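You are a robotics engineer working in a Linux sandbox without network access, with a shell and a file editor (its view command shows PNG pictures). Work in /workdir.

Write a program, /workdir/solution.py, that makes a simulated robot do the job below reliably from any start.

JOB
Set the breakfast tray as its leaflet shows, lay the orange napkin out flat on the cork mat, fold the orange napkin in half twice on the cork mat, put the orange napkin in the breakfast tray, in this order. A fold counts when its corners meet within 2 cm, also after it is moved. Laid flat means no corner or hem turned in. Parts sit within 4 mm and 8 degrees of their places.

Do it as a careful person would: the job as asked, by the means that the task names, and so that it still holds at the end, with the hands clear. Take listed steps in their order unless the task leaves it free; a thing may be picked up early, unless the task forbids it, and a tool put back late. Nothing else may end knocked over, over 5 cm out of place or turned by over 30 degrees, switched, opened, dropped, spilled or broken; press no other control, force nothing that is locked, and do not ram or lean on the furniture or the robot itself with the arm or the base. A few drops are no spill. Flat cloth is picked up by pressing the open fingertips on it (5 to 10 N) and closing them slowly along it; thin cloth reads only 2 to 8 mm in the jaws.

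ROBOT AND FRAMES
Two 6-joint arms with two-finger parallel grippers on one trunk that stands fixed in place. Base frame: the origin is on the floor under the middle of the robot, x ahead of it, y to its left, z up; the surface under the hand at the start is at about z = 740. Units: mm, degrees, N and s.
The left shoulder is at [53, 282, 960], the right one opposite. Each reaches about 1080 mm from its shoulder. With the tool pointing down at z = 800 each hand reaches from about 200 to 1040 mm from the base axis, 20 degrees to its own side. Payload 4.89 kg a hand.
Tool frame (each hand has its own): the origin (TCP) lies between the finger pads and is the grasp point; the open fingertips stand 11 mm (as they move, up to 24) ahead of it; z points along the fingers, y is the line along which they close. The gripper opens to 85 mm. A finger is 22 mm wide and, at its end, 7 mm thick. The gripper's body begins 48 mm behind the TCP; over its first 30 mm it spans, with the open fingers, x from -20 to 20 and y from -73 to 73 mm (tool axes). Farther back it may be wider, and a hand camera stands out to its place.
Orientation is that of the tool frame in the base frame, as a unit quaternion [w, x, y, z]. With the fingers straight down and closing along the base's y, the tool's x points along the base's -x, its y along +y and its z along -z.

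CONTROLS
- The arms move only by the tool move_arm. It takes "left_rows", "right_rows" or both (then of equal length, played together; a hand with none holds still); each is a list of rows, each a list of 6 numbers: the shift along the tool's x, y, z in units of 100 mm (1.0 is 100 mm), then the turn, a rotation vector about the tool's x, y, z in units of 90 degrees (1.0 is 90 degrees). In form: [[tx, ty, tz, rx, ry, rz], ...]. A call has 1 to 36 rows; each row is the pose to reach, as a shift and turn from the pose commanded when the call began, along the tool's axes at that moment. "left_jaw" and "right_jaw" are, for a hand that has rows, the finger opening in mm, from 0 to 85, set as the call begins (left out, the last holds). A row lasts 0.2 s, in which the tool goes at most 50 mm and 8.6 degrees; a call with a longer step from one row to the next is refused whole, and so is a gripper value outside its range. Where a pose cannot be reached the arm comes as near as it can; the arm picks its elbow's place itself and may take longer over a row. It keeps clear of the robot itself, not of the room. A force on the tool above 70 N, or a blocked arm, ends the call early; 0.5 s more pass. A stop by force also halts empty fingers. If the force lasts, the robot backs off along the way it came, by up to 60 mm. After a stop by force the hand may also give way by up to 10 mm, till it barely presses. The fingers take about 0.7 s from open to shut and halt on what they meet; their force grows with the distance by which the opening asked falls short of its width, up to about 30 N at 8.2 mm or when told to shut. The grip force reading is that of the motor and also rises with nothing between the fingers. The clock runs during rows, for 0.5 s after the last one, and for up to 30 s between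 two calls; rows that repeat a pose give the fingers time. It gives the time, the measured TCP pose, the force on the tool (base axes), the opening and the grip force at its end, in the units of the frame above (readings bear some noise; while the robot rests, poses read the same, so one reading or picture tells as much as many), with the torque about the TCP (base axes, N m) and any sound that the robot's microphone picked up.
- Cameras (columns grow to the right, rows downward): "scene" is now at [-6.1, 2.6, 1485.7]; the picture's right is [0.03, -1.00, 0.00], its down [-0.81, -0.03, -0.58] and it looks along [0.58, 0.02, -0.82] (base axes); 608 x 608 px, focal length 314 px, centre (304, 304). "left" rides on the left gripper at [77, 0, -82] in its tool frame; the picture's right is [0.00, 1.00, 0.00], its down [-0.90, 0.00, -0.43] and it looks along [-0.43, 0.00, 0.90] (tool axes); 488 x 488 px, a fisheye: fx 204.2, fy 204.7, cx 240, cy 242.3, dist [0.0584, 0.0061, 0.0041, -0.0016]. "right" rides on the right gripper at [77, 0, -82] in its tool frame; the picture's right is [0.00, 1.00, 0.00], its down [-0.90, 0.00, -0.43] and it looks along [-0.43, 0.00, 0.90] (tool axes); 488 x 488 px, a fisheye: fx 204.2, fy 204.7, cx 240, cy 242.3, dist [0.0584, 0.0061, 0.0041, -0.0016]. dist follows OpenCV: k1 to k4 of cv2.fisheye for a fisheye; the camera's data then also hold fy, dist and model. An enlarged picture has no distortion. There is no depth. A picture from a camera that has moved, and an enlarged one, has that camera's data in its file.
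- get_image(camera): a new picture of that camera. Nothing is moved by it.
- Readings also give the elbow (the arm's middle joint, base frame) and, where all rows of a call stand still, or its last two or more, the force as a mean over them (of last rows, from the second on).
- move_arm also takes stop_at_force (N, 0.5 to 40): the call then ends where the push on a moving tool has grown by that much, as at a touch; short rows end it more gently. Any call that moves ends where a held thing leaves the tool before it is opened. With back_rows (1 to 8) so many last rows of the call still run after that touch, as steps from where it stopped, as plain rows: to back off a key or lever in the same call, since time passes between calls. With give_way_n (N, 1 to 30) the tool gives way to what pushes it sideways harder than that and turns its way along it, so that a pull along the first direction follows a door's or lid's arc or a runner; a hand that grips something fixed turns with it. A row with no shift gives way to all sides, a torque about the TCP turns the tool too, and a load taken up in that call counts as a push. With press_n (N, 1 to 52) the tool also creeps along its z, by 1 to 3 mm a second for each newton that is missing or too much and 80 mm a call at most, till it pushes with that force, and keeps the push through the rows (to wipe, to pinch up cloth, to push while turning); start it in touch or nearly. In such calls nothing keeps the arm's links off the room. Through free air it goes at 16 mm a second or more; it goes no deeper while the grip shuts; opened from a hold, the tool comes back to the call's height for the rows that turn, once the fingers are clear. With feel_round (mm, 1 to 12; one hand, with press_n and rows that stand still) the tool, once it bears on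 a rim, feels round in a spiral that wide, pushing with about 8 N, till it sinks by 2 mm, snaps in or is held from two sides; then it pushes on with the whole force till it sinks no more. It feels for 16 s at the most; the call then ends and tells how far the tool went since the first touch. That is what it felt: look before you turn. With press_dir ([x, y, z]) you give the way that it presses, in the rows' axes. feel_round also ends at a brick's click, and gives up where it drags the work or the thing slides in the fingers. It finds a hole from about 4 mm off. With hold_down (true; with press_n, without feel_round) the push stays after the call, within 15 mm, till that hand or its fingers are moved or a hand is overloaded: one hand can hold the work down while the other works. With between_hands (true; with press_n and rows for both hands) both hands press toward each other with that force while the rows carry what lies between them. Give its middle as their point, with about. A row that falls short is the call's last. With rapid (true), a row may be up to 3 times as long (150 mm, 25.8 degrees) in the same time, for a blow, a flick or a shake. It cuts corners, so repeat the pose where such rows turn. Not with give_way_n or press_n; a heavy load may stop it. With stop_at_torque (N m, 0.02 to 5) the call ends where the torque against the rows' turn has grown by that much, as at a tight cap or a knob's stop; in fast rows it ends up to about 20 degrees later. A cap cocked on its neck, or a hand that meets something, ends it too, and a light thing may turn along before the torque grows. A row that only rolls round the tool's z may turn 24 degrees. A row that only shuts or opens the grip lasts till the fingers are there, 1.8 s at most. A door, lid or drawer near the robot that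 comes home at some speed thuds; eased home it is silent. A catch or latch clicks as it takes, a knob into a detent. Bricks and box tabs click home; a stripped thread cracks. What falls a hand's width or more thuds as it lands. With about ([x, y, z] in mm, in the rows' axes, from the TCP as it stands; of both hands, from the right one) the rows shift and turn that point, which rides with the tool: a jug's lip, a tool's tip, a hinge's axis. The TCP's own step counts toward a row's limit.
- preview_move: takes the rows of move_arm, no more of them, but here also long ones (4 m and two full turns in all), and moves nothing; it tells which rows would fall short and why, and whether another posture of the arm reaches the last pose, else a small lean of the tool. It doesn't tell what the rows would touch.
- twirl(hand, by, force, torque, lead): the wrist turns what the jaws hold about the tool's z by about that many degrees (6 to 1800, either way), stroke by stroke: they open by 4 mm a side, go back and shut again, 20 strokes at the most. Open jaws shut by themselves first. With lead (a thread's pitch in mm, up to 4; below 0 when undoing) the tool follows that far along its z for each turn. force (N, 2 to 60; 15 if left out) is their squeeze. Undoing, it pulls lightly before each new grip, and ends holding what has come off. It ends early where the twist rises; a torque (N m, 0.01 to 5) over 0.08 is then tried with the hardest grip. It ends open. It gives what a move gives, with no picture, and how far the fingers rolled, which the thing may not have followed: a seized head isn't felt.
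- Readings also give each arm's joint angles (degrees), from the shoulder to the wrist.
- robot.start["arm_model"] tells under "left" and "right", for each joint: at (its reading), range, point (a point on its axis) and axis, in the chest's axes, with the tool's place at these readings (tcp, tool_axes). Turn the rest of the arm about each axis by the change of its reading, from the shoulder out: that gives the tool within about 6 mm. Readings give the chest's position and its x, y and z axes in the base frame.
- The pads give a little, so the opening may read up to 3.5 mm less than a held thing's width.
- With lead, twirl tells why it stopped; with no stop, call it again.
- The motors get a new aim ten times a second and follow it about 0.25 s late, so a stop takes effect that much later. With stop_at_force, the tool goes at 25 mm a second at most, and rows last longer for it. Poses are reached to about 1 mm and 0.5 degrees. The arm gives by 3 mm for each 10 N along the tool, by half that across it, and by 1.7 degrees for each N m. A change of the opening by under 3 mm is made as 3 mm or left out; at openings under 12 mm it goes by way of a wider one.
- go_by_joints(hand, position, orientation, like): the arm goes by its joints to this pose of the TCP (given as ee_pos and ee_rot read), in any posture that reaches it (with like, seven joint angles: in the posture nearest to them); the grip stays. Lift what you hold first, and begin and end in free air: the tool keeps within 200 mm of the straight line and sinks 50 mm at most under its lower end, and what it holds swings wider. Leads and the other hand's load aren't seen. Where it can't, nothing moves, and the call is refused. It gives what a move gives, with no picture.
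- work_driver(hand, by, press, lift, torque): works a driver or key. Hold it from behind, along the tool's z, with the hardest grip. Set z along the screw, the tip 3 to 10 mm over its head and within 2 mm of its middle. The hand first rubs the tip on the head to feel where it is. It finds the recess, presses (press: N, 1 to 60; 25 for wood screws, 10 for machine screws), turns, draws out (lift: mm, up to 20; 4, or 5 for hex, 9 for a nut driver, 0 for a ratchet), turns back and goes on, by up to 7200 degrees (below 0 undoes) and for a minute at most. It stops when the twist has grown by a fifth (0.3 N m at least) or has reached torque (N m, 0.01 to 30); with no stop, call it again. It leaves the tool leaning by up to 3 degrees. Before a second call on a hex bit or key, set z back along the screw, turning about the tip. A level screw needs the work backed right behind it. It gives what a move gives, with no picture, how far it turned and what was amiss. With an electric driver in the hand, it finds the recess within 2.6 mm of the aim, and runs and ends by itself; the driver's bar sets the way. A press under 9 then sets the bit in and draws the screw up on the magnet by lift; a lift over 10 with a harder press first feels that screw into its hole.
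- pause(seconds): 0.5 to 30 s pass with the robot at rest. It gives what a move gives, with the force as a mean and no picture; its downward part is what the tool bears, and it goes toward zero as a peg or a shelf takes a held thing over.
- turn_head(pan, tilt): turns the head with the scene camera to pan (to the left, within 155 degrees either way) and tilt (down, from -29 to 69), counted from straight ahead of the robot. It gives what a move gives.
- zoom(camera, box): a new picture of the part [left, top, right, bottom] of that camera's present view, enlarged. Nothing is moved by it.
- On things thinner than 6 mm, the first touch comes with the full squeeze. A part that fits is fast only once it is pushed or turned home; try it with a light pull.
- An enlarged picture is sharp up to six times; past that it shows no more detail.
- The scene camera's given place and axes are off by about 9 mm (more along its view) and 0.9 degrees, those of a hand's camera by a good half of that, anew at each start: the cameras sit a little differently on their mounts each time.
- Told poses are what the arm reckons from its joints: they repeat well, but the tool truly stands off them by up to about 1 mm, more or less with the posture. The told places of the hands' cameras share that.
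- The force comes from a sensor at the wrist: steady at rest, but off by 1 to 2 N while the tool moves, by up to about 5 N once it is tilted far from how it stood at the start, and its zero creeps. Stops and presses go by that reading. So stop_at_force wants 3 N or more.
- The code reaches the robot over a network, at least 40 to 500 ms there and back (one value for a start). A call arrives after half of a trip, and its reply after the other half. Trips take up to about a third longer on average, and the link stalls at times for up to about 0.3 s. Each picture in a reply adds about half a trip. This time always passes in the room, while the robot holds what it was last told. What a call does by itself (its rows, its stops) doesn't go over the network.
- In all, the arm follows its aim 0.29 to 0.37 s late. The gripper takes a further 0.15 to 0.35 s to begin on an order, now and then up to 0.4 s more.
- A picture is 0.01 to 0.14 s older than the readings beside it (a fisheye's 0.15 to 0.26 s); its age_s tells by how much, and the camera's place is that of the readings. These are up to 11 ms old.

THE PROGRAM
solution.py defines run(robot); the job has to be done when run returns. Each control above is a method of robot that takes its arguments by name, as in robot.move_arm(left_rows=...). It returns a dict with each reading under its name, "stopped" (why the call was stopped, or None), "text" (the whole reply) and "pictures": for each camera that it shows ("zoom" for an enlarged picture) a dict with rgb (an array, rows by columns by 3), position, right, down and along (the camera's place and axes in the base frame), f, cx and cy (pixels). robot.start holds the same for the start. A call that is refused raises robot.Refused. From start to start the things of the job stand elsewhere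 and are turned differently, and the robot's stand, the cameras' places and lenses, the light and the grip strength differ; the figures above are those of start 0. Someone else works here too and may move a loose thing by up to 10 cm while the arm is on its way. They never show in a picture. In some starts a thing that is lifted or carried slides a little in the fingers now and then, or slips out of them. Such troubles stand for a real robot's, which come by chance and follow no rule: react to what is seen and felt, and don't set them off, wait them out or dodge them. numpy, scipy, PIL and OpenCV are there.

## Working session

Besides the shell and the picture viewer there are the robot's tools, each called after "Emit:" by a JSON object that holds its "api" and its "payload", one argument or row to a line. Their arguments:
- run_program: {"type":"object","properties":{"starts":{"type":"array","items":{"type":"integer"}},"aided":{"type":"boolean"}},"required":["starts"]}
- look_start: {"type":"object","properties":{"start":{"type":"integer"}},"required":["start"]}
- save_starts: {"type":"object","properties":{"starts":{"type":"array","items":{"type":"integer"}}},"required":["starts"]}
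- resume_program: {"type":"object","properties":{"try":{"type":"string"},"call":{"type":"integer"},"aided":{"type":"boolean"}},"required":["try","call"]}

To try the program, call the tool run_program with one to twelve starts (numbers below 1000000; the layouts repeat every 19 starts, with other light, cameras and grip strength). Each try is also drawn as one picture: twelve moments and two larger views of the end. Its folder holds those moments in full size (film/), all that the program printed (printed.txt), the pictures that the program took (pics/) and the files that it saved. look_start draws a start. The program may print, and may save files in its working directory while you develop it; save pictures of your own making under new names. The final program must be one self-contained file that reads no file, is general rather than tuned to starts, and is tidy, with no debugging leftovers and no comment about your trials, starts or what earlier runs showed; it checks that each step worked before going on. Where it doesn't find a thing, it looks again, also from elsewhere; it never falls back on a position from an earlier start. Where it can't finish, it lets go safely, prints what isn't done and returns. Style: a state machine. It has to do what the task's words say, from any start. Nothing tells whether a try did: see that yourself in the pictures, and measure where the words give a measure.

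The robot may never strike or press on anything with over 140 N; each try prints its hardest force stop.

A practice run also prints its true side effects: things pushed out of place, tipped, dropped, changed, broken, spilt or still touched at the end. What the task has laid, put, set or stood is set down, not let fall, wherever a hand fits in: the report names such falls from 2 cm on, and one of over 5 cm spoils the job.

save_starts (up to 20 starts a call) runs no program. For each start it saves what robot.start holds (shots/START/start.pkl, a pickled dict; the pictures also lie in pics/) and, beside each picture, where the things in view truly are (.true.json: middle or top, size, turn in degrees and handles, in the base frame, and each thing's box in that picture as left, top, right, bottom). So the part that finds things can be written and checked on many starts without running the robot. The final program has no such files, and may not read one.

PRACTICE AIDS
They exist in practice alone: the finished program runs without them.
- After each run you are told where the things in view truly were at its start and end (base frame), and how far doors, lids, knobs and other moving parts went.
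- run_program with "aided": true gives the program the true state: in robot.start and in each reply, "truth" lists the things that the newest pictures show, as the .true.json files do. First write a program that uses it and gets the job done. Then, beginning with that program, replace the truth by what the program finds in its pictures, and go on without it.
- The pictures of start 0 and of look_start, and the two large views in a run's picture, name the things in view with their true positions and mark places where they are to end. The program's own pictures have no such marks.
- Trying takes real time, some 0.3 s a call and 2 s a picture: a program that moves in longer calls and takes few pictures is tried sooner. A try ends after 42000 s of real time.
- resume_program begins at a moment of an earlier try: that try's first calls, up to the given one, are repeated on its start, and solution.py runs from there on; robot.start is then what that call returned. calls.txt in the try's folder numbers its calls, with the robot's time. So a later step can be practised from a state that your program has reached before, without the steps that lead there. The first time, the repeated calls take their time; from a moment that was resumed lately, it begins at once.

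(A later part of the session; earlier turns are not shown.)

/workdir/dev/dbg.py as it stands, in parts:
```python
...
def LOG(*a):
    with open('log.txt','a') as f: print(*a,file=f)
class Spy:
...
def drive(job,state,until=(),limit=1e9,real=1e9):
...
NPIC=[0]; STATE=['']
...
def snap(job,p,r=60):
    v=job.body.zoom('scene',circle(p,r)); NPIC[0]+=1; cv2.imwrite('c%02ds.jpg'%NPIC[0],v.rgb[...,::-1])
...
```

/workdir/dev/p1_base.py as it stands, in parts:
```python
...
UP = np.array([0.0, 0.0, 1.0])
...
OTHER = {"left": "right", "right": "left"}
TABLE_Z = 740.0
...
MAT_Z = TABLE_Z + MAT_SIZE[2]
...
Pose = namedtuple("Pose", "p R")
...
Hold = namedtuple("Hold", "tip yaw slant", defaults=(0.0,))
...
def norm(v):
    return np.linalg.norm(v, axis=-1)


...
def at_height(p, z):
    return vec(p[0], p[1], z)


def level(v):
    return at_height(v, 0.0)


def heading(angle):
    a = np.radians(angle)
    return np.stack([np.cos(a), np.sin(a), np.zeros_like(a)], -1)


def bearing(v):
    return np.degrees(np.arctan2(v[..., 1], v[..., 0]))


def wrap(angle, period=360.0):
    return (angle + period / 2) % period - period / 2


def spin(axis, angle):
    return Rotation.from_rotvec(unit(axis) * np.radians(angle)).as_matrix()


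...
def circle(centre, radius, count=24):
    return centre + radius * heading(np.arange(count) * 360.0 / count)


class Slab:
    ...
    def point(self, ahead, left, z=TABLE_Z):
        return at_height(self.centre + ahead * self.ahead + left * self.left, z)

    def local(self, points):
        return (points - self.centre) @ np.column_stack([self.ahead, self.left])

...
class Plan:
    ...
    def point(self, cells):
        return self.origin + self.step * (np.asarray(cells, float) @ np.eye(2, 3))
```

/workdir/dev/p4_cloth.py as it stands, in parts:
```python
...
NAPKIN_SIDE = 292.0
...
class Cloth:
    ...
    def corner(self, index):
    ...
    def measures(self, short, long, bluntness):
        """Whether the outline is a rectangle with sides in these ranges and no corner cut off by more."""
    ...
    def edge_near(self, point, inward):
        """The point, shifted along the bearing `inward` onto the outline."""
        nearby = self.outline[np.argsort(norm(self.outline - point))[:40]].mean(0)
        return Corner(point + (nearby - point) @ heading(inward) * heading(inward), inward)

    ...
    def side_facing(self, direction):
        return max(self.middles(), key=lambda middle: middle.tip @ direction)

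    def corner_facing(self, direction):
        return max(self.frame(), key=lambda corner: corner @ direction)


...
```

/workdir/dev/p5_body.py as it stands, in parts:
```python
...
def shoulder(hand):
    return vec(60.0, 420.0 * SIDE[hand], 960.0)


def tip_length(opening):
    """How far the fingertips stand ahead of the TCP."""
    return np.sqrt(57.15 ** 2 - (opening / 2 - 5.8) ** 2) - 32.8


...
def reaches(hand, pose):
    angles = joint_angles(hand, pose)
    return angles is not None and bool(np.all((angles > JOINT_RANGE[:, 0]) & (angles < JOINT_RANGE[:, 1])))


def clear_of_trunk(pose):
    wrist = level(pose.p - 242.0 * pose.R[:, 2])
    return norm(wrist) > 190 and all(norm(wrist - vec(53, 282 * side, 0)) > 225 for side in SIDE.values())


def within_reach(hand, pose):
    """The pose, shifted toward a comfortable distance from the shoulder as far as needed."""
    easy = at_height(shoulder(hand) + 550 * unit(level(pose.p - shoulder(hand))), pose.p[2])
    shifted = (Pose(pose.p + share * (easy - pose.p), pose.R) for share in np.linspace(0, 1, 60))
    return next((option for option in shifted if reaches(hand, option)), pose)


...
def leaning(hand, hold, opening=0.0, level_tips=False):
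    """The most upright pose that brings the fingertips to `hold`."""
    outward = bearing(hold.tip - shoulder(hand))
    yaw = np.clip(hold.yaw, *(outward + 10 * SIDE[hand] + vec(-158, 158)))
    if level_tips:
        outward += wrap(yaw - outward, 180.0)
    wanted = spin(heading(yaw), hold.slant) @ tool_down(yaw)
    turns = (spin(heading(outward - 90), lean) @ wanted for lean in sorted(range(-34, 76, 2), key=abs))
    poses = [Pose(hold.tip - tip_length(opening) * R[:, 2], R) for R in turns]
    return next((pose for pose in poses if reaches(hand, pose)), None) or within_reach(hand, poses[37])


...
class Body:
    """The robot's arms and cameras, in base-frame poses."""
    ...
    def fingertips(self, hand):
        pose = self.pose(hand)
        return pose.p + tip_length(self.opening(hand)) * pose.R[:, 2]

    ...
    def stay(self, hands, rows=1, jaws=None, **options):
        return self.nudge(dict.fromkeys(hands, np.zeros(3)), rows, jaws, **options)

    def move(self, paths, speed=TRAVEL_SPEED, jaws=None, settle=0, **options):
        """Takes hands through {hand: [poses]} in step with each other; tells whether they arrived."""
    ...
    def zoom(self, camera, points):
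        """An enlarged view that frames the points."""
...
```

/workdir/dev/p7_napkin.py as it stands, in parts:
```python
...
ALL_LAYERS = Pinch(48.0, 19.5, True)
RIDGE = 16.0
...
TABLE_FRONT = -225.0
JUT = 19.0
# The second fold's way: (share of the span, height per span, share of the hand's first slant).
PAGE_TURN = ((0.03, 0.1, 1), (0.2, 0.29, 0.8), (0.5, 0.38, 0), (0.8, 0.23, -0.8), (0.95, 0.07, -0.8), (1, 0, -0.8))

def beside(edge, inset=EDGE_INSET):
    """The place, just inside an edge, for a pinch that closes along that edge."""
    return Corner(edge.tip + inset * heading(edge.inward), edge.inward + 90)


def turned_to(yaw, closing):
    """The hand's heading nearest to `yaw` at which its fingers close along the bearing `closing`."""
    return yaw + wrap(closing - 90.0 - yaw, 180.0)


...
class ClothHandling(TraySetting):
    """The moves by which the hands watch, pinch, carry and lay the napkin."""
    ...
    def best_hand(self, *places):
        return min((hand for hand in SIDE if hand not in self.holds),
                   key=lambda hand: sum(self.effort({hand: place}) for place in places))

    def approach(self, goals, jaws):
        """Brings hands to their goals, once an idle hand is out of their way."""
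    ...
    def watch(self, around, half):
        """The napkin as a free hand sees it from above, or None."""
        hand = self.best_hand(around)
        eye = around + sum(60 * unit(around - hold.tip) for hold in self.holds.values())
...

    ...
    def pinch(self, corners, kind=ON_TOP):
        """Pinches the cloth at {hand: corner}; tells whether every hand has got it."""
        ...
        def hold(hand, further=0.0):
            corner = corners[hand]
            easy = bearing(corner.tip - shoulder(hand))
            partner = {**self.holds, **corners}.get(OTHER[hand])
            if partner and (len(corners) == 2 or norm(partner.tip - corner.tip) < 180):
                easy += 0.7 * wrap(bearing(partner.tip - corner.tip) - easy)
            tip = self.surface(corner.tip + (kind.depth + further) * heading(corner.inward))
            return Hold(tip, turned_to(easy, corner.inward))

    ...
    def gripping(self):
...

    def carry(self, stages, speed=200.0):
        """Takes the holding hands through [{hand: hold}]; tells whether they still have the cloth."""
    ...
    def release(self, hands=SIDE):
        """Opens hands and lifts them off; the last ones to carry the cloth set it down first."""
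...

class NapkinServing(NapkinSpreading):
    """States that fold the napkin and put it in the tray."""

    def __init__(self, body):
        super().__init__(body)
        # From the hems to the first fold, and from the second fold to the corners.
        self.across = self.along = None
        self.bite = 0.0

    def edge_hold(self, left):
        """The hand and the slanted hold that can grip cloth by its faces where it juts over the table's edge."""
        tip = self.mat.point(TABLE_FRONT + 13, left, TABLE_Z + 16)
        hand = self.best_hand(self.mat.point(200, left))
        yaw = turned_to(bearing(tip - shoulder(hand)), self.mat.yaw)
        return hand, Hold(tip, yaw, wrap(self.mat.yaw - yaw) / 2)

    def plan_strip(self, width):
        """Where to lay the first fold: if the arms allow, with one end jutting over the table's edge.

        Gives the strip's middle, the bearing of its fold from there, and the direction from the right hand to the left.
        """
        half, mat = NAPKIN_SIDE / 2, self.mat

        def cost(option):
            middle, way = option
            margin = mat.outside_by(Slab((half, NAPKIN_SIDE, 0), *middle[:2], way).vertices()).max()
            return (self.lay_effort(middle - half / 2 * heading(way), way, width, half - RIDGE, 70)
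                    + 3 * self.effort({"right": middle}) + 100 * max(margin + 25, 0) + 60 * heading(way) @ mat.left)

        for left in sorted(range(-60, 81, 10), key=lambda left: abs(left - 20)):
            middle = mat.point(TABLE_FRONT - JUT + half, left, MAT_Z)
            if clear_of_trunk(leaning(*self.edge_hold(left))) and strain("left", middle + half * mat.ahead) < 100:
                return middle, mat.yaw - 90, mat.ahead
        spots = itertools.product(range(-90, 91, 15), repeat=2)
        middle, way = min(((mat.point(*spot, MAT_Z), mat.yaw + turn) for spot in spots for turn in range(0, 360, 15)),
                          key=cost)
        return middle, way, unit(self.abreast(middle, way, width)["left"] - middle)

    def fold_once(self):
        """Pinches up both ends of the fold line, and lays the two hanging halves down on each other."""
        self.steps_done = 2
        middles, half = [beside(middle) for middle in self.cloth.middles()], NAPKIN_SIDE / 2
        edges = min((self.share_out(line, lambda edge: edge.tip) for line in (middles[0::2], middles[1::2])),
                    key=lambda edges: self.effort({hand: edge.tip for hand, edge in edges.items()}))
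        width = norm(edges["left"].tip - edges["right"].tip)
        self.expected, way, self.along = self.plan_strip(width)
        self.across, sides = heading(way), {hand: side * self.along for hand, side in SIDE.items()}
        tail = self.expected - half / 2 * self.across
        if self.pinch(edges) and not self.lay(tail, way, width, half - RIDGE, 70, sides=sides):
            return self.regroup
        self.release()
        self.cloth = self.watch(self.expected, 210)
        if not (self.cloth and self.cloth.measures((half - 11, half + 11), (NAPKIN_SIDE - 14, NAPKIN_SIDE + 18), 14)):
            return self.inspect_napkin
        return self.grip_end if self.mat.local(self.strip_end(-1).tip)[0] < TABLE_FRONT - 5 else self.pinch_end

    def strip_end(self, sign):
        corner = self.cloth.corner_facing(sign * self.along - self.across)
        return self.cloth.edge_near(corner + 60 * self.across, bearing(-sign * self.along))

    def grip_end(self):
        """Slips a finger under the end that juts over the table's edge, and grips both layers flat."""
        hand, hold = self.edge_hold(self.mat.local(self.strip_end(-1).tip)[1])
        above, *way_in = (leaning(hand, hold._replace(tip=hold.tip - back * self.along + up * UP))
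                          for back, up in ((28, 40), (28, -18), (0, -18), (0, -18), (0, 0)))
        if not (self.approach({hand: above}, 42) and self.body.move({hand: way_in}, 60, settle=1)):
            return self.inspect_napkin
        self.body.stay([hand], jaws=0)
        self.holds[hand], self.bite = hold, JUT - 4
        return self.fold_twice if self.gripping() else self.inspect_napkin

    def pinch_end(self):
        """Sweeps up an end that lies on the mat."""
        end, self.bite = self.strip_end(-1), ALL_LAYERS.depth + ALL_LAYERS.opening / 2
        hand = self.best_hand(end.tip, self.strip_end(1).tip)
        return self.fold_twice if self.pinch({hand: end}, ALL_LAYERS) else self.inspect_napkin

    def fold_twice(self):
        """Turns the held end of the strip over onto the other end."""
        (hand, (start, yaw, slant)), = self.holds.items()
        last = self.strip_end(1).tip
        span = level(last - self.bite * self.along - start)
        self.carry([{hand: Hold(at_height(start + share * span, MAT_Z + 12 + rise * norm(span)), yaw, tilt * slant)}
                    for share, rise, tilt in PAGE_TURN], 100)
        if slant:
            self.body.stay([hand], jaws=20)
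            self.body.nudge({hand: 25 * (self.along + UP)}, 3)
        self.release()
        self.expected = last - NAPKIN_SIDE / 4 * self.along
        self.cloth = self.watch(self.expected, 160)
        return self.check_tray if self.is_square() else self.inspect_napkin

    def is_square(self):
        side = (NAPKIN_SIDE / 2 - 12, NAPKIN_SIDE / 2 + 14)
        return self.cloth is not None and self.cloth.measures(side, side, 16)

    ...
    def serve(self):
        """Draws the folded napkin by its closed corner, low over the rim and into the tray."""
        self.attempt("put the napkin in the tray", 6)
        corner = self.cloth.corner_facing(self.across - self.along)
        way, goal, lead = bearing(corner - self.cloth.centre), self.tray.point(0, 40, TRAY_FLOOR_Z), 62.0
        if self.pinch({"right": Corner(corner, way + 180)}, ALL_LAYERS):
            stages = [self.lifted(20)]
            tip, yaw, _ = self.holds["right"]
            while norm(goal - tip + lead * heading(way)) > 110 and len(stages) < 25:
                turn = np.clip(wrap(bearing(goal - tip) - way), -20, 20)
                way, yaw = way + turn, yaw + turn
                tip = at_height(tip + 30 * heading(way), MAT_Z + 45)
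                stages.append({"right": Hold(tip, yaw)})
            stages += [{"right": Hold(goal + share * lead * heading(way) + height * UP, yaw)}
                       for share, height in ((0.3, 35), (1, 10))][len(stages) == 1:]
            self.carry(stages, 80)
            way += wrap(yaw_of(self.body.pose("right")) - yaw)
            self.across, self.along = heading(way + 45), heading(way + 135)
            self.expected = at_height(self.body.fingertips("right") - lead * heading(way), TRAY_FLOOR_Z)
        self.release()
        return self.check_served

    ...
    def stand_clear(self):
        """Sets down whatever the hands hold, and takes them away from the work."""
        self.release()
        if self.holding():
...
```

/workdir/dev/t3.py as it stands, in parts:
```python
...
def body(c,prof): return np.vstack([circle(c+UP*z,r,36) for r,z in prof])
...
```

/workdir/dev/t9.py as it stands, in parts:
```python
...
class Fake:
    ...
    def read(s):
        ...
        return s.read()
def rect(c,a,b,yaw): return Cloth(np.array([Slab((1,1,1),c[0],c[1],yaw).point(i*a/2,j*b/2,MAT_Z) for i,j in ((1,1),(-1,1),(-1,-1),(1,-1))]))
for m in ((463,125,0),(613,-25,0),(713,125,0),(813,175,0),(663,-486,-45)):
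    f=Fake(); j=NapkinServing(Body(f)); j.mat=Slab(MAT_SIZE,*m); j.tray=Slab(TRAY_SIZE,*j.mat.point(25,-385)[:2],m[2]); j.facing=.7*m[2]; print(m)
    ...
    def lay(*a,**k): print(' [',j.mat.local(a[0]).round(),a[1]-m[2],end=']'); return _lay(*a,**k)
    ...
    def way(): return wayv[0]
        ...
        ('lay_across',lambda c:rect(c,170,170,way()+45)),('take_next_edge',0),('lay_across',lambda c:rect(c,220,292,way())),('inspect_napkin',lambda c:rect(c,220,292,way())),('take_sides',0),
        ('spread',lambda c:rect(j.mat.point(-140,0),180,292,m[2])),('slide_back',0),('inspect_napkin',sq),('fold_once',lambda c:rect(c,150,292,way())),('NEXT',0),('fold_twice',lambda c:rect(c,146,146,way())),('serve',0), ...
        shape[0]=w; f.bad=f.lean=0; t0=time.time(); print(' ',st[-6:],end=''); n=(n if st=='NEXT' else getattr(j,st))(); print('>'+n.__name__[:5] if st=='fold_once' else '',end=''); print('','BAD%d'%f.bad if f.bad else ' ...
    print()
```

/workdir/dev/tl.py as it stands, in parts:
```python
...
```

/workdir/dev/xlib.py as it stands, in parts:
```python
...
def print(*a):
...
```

```bash
cd /workdir; cp dev/p7_napkin.py dev/old_p7g.txt; python3 - <<'P'
s=open('dev/p7_napkin.py').read()
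a=s.index('class NapkinServing'); b=s.index('    def is_square')
s=s[:a]+'''class NapkinServing(NapkinSpreading):
    """States that fold the napkin and put it in the tray."""

    def __init__(self, body):
        super().__init__(body)
        self.closed_side = None
        self.bite = self.grips_left = 0

    def scoop_hold(self, left, back=0.0, up=0.0):
        """The hand and the slanted hold whose lower finger stands just off the table's edge, level with its top."""
        tip = self.mat.point(TABLE_FRONT + 15 - back, left, TABLE_Z + 15 + up)
        hand = self.best_hand(self.mat.point(200, left))
        yaw = turned_to(bearing(tip - shoulder(hand)), self.mat.yaw)
        return hand, Hold(tip, yaw, SCOOP_SLANT * np.sign(wrap(self.mat.yaw - yaw)))

    def plan_strip(self):
        """Where to lay the napkin once folded: if the trunk leaves room, with one end over the table's edge."""
        for left in range(20, -61, -10):
            if clear_of_trunk(leaning(*self.scoop_hold(left + 15, 28))):
                return self.mat.point(TABLE_FRONT - JUT + NAPKIN_SIDE / 2, left, MAT_Z)
        return self.mat.point(0, 20, MAT_Z)

    def fold_once(self):
        """Pinches up both ends of the fold line, and lays the two hanging halves down on each other."""
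        self.steps_done, self.grips_left = 2, 3
        mat, half = self.mat, NAPKIN_SIDE / 2
        far = self.best_hand(mat.point(half, 0))
        sides = {far: mat.ahead, OTHER[far]: -mat.ahead}
        edges = {hand: beside(self.cloth.side_facing(side)) for hand, side in sides.items()}
        if not self.pinch(edges):
            return self.inspect_napkin
        self.expected, width = self.plan_strip(), norm(edges["left"].tip - edges["right"].tip)
        laid = self.lay(self.expected + half / 2 * mat.left, mat.yaw - 90, width, half - RIDGE, 70, sides=sides)
        return self.check_strip if laid else self.regroup

    def check_strip(self):
        self.release()
        self.cloth, half = self.watch(self.expected, 210), NAPKIN_SIDE / 2
        if not (self.grips_left and self.cloth
                and self.cloth.measures((half - 11, half + 11), (NAPKIN_SIDE - 18, NAPKIN_SIDE + 18), 20)):
            return self.inspect_napkin
        self.grips_left -= 1
        return self.scoop_end if self.jut() > 5 else self.sweep_end

    def strip_end(self, sign):
        """The place to hold at the strip's far (1) or near (-1) end."""
        crease = self.cloth.corner_facing(sign * self.mat.ahead - self.mat.left)
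        return self.cloth.edge_near(crease + 82 * self.mat.left, bearing(-sign * self.mat.ahead))

    def jut(self):
        return TABLE_FRONT + NAPKIN_SIDE - self.mat.local(self.strip_end(1).tip)[0]

    def scoop_end(self):
        """Brings a finger up under the end that juts over the table's edge, and grips both layers flat."""
        left = self.mat.local(self.strip_end(-1).tip)[1]
        hand, hold = self.scoop_hold(left)
        above, *way_in = (leaning(*self.scoop_hold(left, *offset))
                          for offset in ((28, 40), (28, -17), (0, -17), (0, -17), (0, 0)))
        if not (self.approach({hand: above}, 44) and self.body.move({hand: way_in}, 60, settle=1)):
            return self.check_strip
        self.body.stay([hand], jaws=0)
        self.holds[hand], self.bite = hold, self.jut() + 7
        return self.fold_twice if self.gripping() else self.check_strip

    def sweep_end(self):
        """Sweeps up an end that lies on the mat."""
        end, self.bite = self.strip_end(-1), ALL_LAYERS.depth + ALL_LAYERS.opening / 2
        hand = self.best_hand(end.tip, self.strip_end(1).tip)
        return self.fold_twice if self.pinch({hand: end}, ALL_LAYERS) else self.check_strip

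    def fold_twice(self):
        """Turns the held end of the strip over onto the other end."""
        (hand, (start, yaw, slant)), = self.holds.items()
        ahead, far_end = self.mat.ahead, self.strip_end(1).tip
        span = level(far_end - self.bite * ahead - start)
        holds = [Hold(at_height(start + share * span, MAT_Z + 12 + rise * norm(span)), yaw, tilt * slant)
                 for share, rise, tilt in PAGE_TURN]
        if self.carry([{hand: hold} for hold in holds], 100):
            self.body.stay([hand], jaws=20)
            self.body.move({hand: [leaning(hand, holds[-1]._replace(tip=holds[-1].tip + 12 * (ahead + UP)))]}, 30)
        self.release()
        self.expected, self.closed_side = far_end - NAPKIN_SIDE / 4 * ahead, heading(self.mat.yaw - 135)
        self.cloth = self.watch(self.expected, 160)
        return self.check_tray if self.is_square() else self.inspect_napkin

'''+s[b:]
s=s.replace("self.cloth.corner_facing(self.across - self.along)","self.cloth.corner_facing(self.closed_side)")
s=s.replace("self.across, self.along = heading(way + 45), heading(way + 135)","self.closed_side = heading(way)")
s=s.replace("JUT = 19.0\n","JUT = 19.0\nSCOOP_SLANT = 40.0\n")
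s=s.replace("""            if partner and (len(corners) == 2 or norm(partner.tip - corner.tip) < 180):
                easy += 0.7 * wrap(bearing(partner.tip - corner.tip) - easy)
""","""            if partner:
                camera_away = 0.7 if norm(partner.tip - corner.tip) < 180 else 0.3 * (len(corners) - 1)
                easy += camera_away * wrap(bearing(partner.tip - corner.tip) - easy)
""")
open('dev/p7_napkin.py','w').write(s)
s=open('dev/p5_body.py').read()
s=s.replace("return norm(wrist) > 190 and","return wrist[0] > 197 and")
s=s.replace("""    turns = (spin(heading(outward - 90), lean) @ wanted for lean in sorted(range(-34, 76, 2), key=abs))
    poses = [Pose(hold.tip - tip_length(opening) * R[:, 2], R) for R in turns]
    return next((pose for pose in poses if reaches(hand, pose)), None) or within_reach(hand, poses[37])
""","""    leans = range(0, 76, 2) if norm(level(hold.tip - shoulder(hand))) > 550 else sorted(range(-34, 76, 2), key=abs)
    turns = (spin(heading(outward - 90), lean) @ wanted for lean in leans)
    poses = [Pose(hold.tip - tip_length(opening) * R[:, 2], R) for R in turns]
    return next((pose for pose in poses if reaches(hand, pose)), None) or within_reach(hand, poses[21])
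""")
open('dev/p5_body.py','w').write(s)
s=open('dev/t9.py').read()
s=s.replace("('fold_once',lambda c:rect(c,150,292,way())),","('fold_once',0),('check_strip',lambda c:rect(c,150,292,way())),").replace("if st=='fold_once'","if st=='check_strip'")
s=s.replace("((463,125,0),(613,-25,0),(713,125,0),(813,175,0),(663,-486,-45))","MATS").replace("def rect(","""MATS=set()
for s in range(19):
    tr=json.load(open(glob.glob(f'/workdir/shots/{s}/pics/*scene.true.json')[0])); tr=tr if isinstance(tr,list) else tr.get('things',tr)
    m=next(t for t in tr if t['name']=='cork mat'); c=m.get('centre') or m.get('top'); MATS.add((int(c[0]),int(c[1]),-45*(s==14))); print(s,c[:2],end=';')
MATS=sorted(MATS)
def rect(""")
open('dev/t9.py','w').write(s)
P
python3 dev/t9.py | sed 's/.*d_once//'
```

```text
0 [763.0, 125.0];1 [663.0, 175.0];2 [613.0, -25.0];3 [713.0, 125.0];4 [663.0, 125.0];5 [713.0, 25.0];6 [763.0, 125.0];7 [713.0, 25.0];8 [663.0, 125.0];9 [813.0, 75.0];10 [463.0, 125.0];11 [813.0, 175.0];12 [813.0, 125.0];13 [813.0, 125.0];14 [663.0, -486.0];15 [663.0, -25.0];16 [813.0, 75.0];17 [713.0, 75.0];18 [713.0, 125.0];(463, 125, 0)Traceback (most recent call last):
  File "/workdir/dev/t9.py", line 45, in <module>
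    shape[0]=w; f.bad=f.lean=0; t0=time.time(); print(' ',st[-6:],end=''); n=(n if st=='NEXT' else getattr(j,st))(); print('>'+n.__name__[:5] if st=='check_strip' else '',end=''); print('','BAD%d'%f.bad if f.bad else '','lean%d'%f.lean if f.lean>1 else '','%.0fs'%(time.time()-t0) if time.time()-t0>1 else '',end=';')
                                                                             ~~~~~~~~~~~~~~~~~~~~~~~~~~~~~~~~~~~~^^
  File "/workdir/dev/p7_napkin.py", line 401, in fold_once
    self.expected, width = self.plan_strip(), norm(edges["left"].tip - edges["right"].tip)
                           ~~~~~~~~~~~~~~~^^
  File "/workdir/dev/p7_napkin.py", line 388, in plan_strip
    if clear_of_trunk(leaning(*self.scoop_hold(left + 15, 28))):
                               ~~~~~~~~~~~~~~~^^^^^^^^^^^^^^^
  File "/workdir/dev/p7_napkin.py", line 381, in scoop_hold
    hand = self.best_hand(self.mat.point(200, left))
  File "/workdir/dev/p7_napkin.py", line 60, in best_hand
    return min((hand for hand in SIDE if hand not in self.holds),
               key=lambda hand: sum(self.effort({hand: place}) for place in places))
ValueError: min() iterable argument is empty
```

```bash
cd /workdir; python3 - <<'P'
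s=open('dev/p7_napkin.py').read()
l='''        self.expected, width = self.plan_strip(), norm(edges["left"].tip - edges["right"].tip)\n'''
s=s.replace(l,'').replace("        if not self.pinch(edges):\n",l+"        if not self.pinch(edges):\n")
open('dev/p7_napkin.py','w').write(s)
P
python3 dev/t9.py | sed 's/.*d_once//' | tail -n +2; sed -n 33,320p dev/p6_tray.py
```

```text
 [ [ 0. 93.] -90]   ;  _strip>sweep   ;  NEXT  lean1 ;  _twice   ;  serve  lean1 ;  served   ;
(613, -25, 0)
 [ [-98.  93.] -90]   ;  _strip>scoop   ;  NEXT  lean40 ;  _twice  lean40 ;  serve  lean1 ;  served   ;
(663, -486, -45)
 [ [-98.  93.] -90]  lean10 ;  _strip>scoop   ;  NEXT  lean40 ;  _twice  lean40 ;  serve  lean1 ;  served   ;
(663, -25, 0)
 [ [-98.  93.] -90]   ;  _strip>scoop   ;  NEXT  lean40 ;  _twice  lean40 ;  serve  lean1 ;  served   ;
(663, 125, 0)
 [ [-98.  93.] -90]   ;  _strip>scoop   ;  NEXT  lean40 ;  _twice  lean40 ;  serve  lean1 ;  served   ;
(663, 175, 0)
 [ [-98.  93.] -90]   ;  _strip>scoop   ;  NEXT
    [ 21.7  33.5 152.  218.1  75.5 -73.6] BAD1 lean39 ;  _twice  lean39 ;  serve  lean1 ;  served   ;
(713, 25, 0)
 [ [-98.  93.] -90]   ;  _strip>scoop   ;  NEXT  lean40 ;  _twice  lean40 ;  serve  lean1 ;  served   ;
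(713, 75, 0)
 [ [-98.  93.] -90]   ;  _strip>scoop   ;  NEXT  lean40 ;  _twice  lean40 ;  serve  lean1 ;  served   ;
(713, 125, 0)
 [ [-98.  93.] -90]   ;  _strip>scoop   ;  NEXT  lean40 ;  _twice  lean40 ;  serve  lean1 ;  served   ;
(763, 125, 0)
 [ [-98.  93.] -90]   ;  _strip>scoop   ;  NEXT  lean40 ;  _twice  lean40 ;  serve  lean1 ;  served   ;
(813, 75, 0)
  e_heap   ;  aw_out [ [-60.  -0.] 75]   ;  e_edge   ;  aw_out [ [-90.  30.] 75]   ;  e_edge   ;  across [ [-120.   30.] -15]  lean3 ;  t_edge   ;  across [ [-120.   -0.] 0]  lean3 ;  napkin   ;  _sides   ;  spread [ [-44.  -0.] 180]  lean1 ;  e_back
    [13.7 78.8 15.8 96.6 89.5 13.7]
 [ [-98.  93.] -90]  lean12 ;  _strip>scoop   ;  NEXT  lean40 ;  _twice  lean40 ;  serve  lean1 ;  served   ;
(813, 125, 0)
 [ [-98.  93.] -90]  lean7 ;  _strip>scoop   ;  NEXT  lean40 ;  _twice  lean40 ;  serve  lean1 ;  served   ;
(813, 175, 0)
 [ [-98.  93.] -90]  lean6 ;  _strip>scoop   ;  NEXT  lean40 ;  _twice  lean40 ;  serve  lean1 ;  served   ;
    def find_mat(self):
        tries = self.attempt("find the cork mat", 5)
        self.body.travel({hand: self.parking(hand) for hand in SIDE}, PARK_Z)
        self.body.turn_head(self.facing + (0, 25, -25, 50, -50)[tries], 48)
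        self.mat = find_slab(self.body.look("scene"), MAT_SIZE, 700 * heading(self.facing), self.facing)
        return self.find_tray if self.mat else self.find_mat

    def find_tray(self):
        tries = self.attempt("find the tray", 8)
        over = self.mat.point(-30, (-350, -500, -200, 0)[tries % 4], 1050)
        self.body.travel({"right": camera_over("right", over, self.mat.yaw)}, 1050, jaws=85, settle=1)
        self.tray = find_slab(self.body.look("right"), TRAY_SIZE, over, self.mat.yaw)
        return self.calibrate_cameras if self.tray else self.find_tray

    def calibrate_cameras(self):
        """Finds how the cameras sit on their mounts, from the tray's and the mat's edges."""
        body, mat = self.body, self.mat
        pictures = [("right", body.zoom("right", circle(self.tray.centre, 235)).picture),
                    ("scene", body.zoom("scene", circle(mat.centre, 300)).picture)]
        body.travel({"left": camera_over("left", mat.point(-60, 100, 1060), mat.yaw)}, 1060, jaws=85, settle=2)
        pictures.append(("left", body.zoom("left", Slab((420, 420, 0), *mat.place).vertices()).picture))
        for turn, z in ((-75, 910), (0, 870), (85, 910)):
            spots = {hand: mat.point(-160, 160 * side) for hand, side in SIDE.items()}
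            body.travel({hand: camera_over(hand, at_height(spots[hand], z), mat.yaw + turn) for hand in SIDE},
                        z, jaws=85, settle=2)
            pictures += [(hand, body.zoom(hand, circle(spots[hand], 110)).picture) for hand in SIDE]
        errors, self.mat, self.tray, seen = calibrate(pictures, mat, self.tray)
        body.errors.update(errors)
        return self.choose_part if seen > 0.6 else self.find_mat


class TraySetting(Survey):
    """States that stand the parts in the tray's rack, with the right hand."""

    def __init__(self, body):
        super().__init__(body)
        self.waiting = list(PARTS)
        self.things = []
        self.target = self.width = self.source = self.grip = None

    @property
    def part(self):
        return self.waiting[0]

    def loose(self, kind):
        return [thing.foot for thing in self.things if thing.kind == kind]

    def note(self, seen):
        """Updates where the things stand that are not in the rack yet."""
        seats = [seat_of(part, self.tray) for part in PARTS if part not in self.waiting]
        for thing in seen:
            if all(norm(level(thing.foot - seat)) > 20 for seat in seats):
                self.forget(thing.foot)
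                if thing.kind != "pot":
                    self.things = [old for old in self.things if old.kind != thing.kind]
                self.things.append(thing)

    def forget(self, place):
        self.things = [thing for thing in self.things if norm(level(thing.foot - place)) > 22]

    def missing(self):
        wanted = Counter(part.kind for part in self.waiting)
        return [kind for kind in wanted if len(self.loose(kind)) != wanted[kind]]

    def choose_part(self):
        if not self.waiting:
            return self.find_napkin
        if self.part.kind in self.missing():
            return self.search_parts
        feet = self.loose(self.part.kind)
        self.target = feet[0]
        return self.tell_salt if len(feet) > 1 else self.pick_part

    def search_parts(self):
        """Looks over the tray's surroundings, tile by tile, till everything still needed is found."""
        tries = self.attempt("find the " + self.part.name, 5)
        ahead, left, z = ((-70, 0, 1020), (-150, -80, 980), (-120, 150, 980))[tries % 3]
        self.body.travel({"right": camera_over("right", self.tray.point(ahead, left, z), self.tray.yaw)},
                         HOVER_Z, jaws=85, settle=2)
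        self.things, tiles = [], []
        for tile in ((-180, 130), (-180, -40), (-180, -210), (-30, -240), (-150, 280), (-30, -70), (-30, 100),
                     (0, 270), (120, -240)):
            centre = self.tray.point(*tile)
            tiles.append((self.body.zoom("right", circle(centre + 40 * UP, 115)), centre, 150))
            self.note(find_things(*tiles[-1]))
            if not self.missing():
                break
        if self.part.kind == "egg" and not self.loose("egg"):
            for middle, _ in filter(None, itertools.starmap(find_fallen_egg, tiles)):
                self.target = at_height(middle, TABLE_Z)
                return self.pick_fallen_egg
        return self.choose_part

    def tell_salt(self):
        """Looks at both pots from the side; the paler one holds the salt."""
        self.attempt("tell the salt from the pepper", 8)
        shades = []
        for foot in self.loose("pot"):
            others = [thing.foot for thing in self.things if thing.foot is not foot]

            def free_view(turn):
                line = foot + np.outer((30, 50, 70), heading(self.tray.yaw + turn))
                return min(45, *(norm((line - other)[:, :2]).min() for other in others))

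            side = max((-60, 60, -90, 90, -30, 30), key=free_view)
            eye = at_height(foot + 190 * heading(self.tray.yaw + side), HOVER_Z)
            self.body.travel({"right": camera_over("right", eye, self.tray.yaw - 45 * np.sign(side))},
                             HOVER_Z, jaws=85, settle=1)
            shades.append(paleness(self.body.zoom("right", circle(foot + 25 * UP, 60)), foot))
        self.target = self.loose("pot")[int(np.argmax(shades))]
        return self.pick_part if max(shades) > 1.5 * min(shades) else self.search_parts

    def sight(self, pose, jaws):
        """Goes to the pose and gives (view, the target's mark as seen), or None if it has gone."""
        self.body.travel({"right": pose}, pose.p[2], jaws=jaws, settle=2)
        view = self.body.zoom("right", circle(self.target + 40 * UP, 75))
        seen = find_things(view, self.target, 110)
        foot = nearest(seen, self.part.kind, self.target, 18)
        self.forget(self.target)
        self.note(seen)
        return None if foot is None else (view, foot + SHAPES[self.part.kind].mark * UP)

    def others(self):
        """The things that the part in work has to keep clear of."""
        seated = [Thing(part.kind, seat_of(part, self.tray)) for part in PARTS
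                  if part not in self.waiting and part.hole != self.part.hole]
        return seated + [thing for thing in self.things if norm(level(thing.foot - self.target)) > 22]

    def grip_pose(self, foot, yaw, tilt):
        turn = tool_down(yaw, tilt)
        pads = foot + (self.part.tips + 12) * UP
        return Pose(pads - (tip_length(2 * SHAPES[self.part.kind].radius) - 12) * turn[:, 2], turn)

    def held_at(self, foot):
        """The pose that has the held part upright, with its foot at this place."""
        return Pose(foot + self.grip.p, self.grip.R)

    def choose_grip(self, opening):
        """The heading and tilt at which the hand reaches the target with most room for its fingers."""
        def merit(grip):
            yaw, tilt = grip
            return (min(finger_room(self.target, yaw, opening, self.others(), self.tray), 12)
                    + 100 * all(reaches("right", self.grip_pose(self.target + z * UP, *grip)) for z in (0, 72))
                    - 0.01 * abs(yaw - self.tray.yaw) + 0.1 * tilt)

        return max(itertools.product(self.tray.yaw + np.arange(-90, 91, 10), range(0, -29, -4)), key=merit)

    def lower(self, pose, speed):
        """Feels its way down to the pose; tells whether it got there."""
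        return any(self.body.move({"right": [pose]}, speed, stop_at_force=5)
                   and self.body.pose("right").p[2] < pose.p[2] + 3 for _ in range(2))

    def pick_part(self):
        self.attempt("pick up the " + self.part.name, 8)
        body, shape = self.body, SHAPES[self.part.kind]
        opening = 2 * shape.radius + 14
        first = self.sight(camera_over("right", at_height(self.target, HOVER_Z), self.tray.yaw), 85)
        if first is None:
            return self.choose_part
        self.target = first[1] - shape.mark * UP
        yaw, tilt = self.choose_grip(opening)
        second = self.sight(self.grip_pose(self.target + 72 * UP, yaw, tilt), opening)
        if second is None:
            return self.choose_part
        foot = triangulate([first, second]) - shape.mark * UP
        if not -4 < foot[2] - TABLE_Z < 32 or norm(level(foot - self.target)) > 6:
            return self.choose_part
        self.source, self.grip = self.grip_pose(foot, yaw, tilt), self.grip_pose(np.zeros(3), self.tray.yaw, tilt)
        return self.carry_part if self.grasp() else self.start_over

    def pick_fallen_egg(self):
        """Takes an egg that lies on its side, and turns it upright in the air."""
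        self.attempt("stand the egg up again", 4)
        body, egg = self.body, SHAPES["egg"]
        body.travel({"right": camera_over("right", at_height(self.target, HOVER_Z), self.tray.yaw)},
                    HOVER_Z, jaws=2 * egg.radius + 12, settle=2)
        found = find_fallen_egg(body.zoom("right", circle(self.target + egg.radius * UP, 50)), self.target, 60)
        if found is None:
            return self.search_parts
        middle, blunt = found

        def pose(place, yaw, tilt):
            turn = tool_down(yaw, tilt)
            return Pose(place - turn @ vec(-6, 0, tip_length(2 * egg.radius) - 5), turn)

        outward = bearing(middle - shoulder("right"))
        yaw = max((outward + wrap(blunt + flip - outward) for flip in (0, 180)),
                  key=lambda yaw: reaches("right", pose(middle, yaw, 20)))
        turns = np.linspace((yaw, 20), (self.tray.yaw + 125, -70), 8)
        self.source, self.grip = pose(middle, *turns[0]), pose(egg.mark * UP, *turns[-1])
        upright = (body.travel({"right": pose(middle + 70 * UP, *turns[0])}, HOVER_Z) and self.grasp()
                   and body.move({"right": [pose(middle + 55 * UP, *turn) for turn in turns]}, 80))
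        return self.carry_part if upright else self.start_over

    def grasp(self):
        """Comes down on the part and grips it; tells whether the jaws have found its width."""
        body, width = self.body, 2 * SHAPES[self.part.kind].radius
        if body.move({"right": [Pose(self.source.p + 40 * UP, self.source.R)]}) and self.lower(self.source, 20):
            body.stay(["right"], jaws=width - (5 if self.part.kind == "egg" else 10))
            if abs(body.opening("right") - width) < 3.5:
                self.width = body.opening("right")
                self.forget(self.target)
        return self.holding()

    def holding(self):
        return self.width is not None and self.body.opening("right") > self.width - 2.5

    def let_go(self):
        self.body.stay(["right"], jaws=2 * SHAPES[self.part.kind].radius + 14)
        self.width = None
        self.body.move({"right": [self.body.raised("right", HOVER_Z)]}, speed=120, settle=1)

    def start_over(self):
        """Puts a part that is still in the hand back where it stood, and looks anew."""
        if self.holding():
            self.body.travel({"right": Pose(self.source.p + 25 * UP, self.source.R)}, HOVER_Z)
            self.lower(self.source, 12)
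        self.let_go()
        return self.search_parts

    def convey(self, start, end):
        """Carries the part low over the tray's rim and round the other things; tells whether it got there."""
        others, radius = self.others(), SHAPES[self.part.kind].radius

        def gap(via):
            way = np.r_[np.linspace(start, via, 40), np.linspace(via, end, 40)]
            return room(way, others) - radius

        vias = Plan((start + end) / 2, 180, 30).points.reshape(-1, 3)
        via = min(vias, key=lambda via: np.hypot(norm(via - start), norm(via - end)) - 30 * min(gap(via), 14))
        z = max(end[2], TABLE_Z + (40 if gap(via) > 7 else 95))
        way = [self.held_at(foot) for foot in (at_height(via, z), at_height(end, z), end)]
        return (self.body.move({"right": [self.body.raised("right", way[0].p[2])]}, 80) and self.holding()
                and self.body.move({"right": way}, 150, settle=2) and self.holding())

    def carry_part(self):
        """Stops beside the rack for a fresh look at the tray, then brings the part over its place."""
        lookout = self.tray.point(70, -55, TABLE_Z + 40)
        if not self.convey(self.target, lookout):
            return self.start_over
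        rack = np.array([self.tray.point(a, b, TRAY_RIM_Z) for a in (-130, 130) for b in (-180, 20)])
        tray, seen = refine_slab(self.body.zoom("right", rack), self.tray)
        if seen < 0.2:
            self.start_over()
            return self.find_tray
        self.tray = tray
        return self.seat_part if self.convey(lookout, seat_of(self.part, tray) + 30 * UP) else self.start_over

    def enters_hole(self, seat):
        """Steps the part down into the hole's mouth; tells whether it went in without meeting the rim."""
        body = self.body
        body.move({"right": [self.held_at(seat + (RACK_DEPTH + 4) * UP)]}, speed=40, settle=4)
        free = body.force("right")[2]
        for _ in range(5):
            body.nudge({"right": -1.5 * UP})
            if body.force("right")[2] > free + 2.8:
                return False
        return True

    def seat_part(self):
        seat = seat_of(self.part, self.tray)
        for place in (seat, *circle(seat, 1.5, 6)[[0, 2, 4, 1, 3, 5]]):
            if self.part.kind == "egg" or self.enters_hole(place):
                self.lower(self.held_at(place), 10)
                if self.body.pose("right").p[2] < self.held_at(place).p[2] + (10 if self.part.kind == "egg" else 5.5):
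                    self.let_go()
                    return self.check_part
            self.body.nudge({"right": 7 * UP})
        return self.start_over

    def check_part(self):
        seat = seat_of(self.part, self.tray)
        if not stands_at(self.body.zoom("right", circle(seat + 40 * UP, 45)), self.part.kind, seat):
            self.attempt("seat the " + self.part.name, 4)
            self.source = self.held_at(seat + 3 * UP)
            return self.seat_part if self.grasp() else self.start_over
        self.waiting.pop(0)
        return self.choose_part
```

```bash
cd /workdir; cat > dev/e9.py <<'P'

_c=ClothHandling.carry
def _carry(job,st,*a,**k):
    if STATE[0]=='fold_twice':
        b=job.body; h=list(job.holds)[0]; NPIC[0]+=1; cv2.imwrite('c%02dg.jpg'%NPIC[0],b.zoom(h,circle(b.fingertips(h),45)).rgb[...,::-1])
    r=_c(job,st,*a,**k)
    if STATE[0]=='fold_twice': snap(job,list(job.holds.values())[0].tip-60*job.mat.ahead,130)
    return r
ClothHandling.carry=_carry
def run(robot):
    spy=Spy(robot); job=NapkinServing(Body(spy))
    s=drive(job,job.find_mat,real=80*60)
    s=drive(job,s,until=('take_heap','take_edge','take_next_edge'),real=100*60)
    LOG('END',job.steps_done); print('steps',job.steps_done); job.stand_clear()
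P
./mf
```

```text
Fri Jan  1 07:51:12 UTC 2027
```

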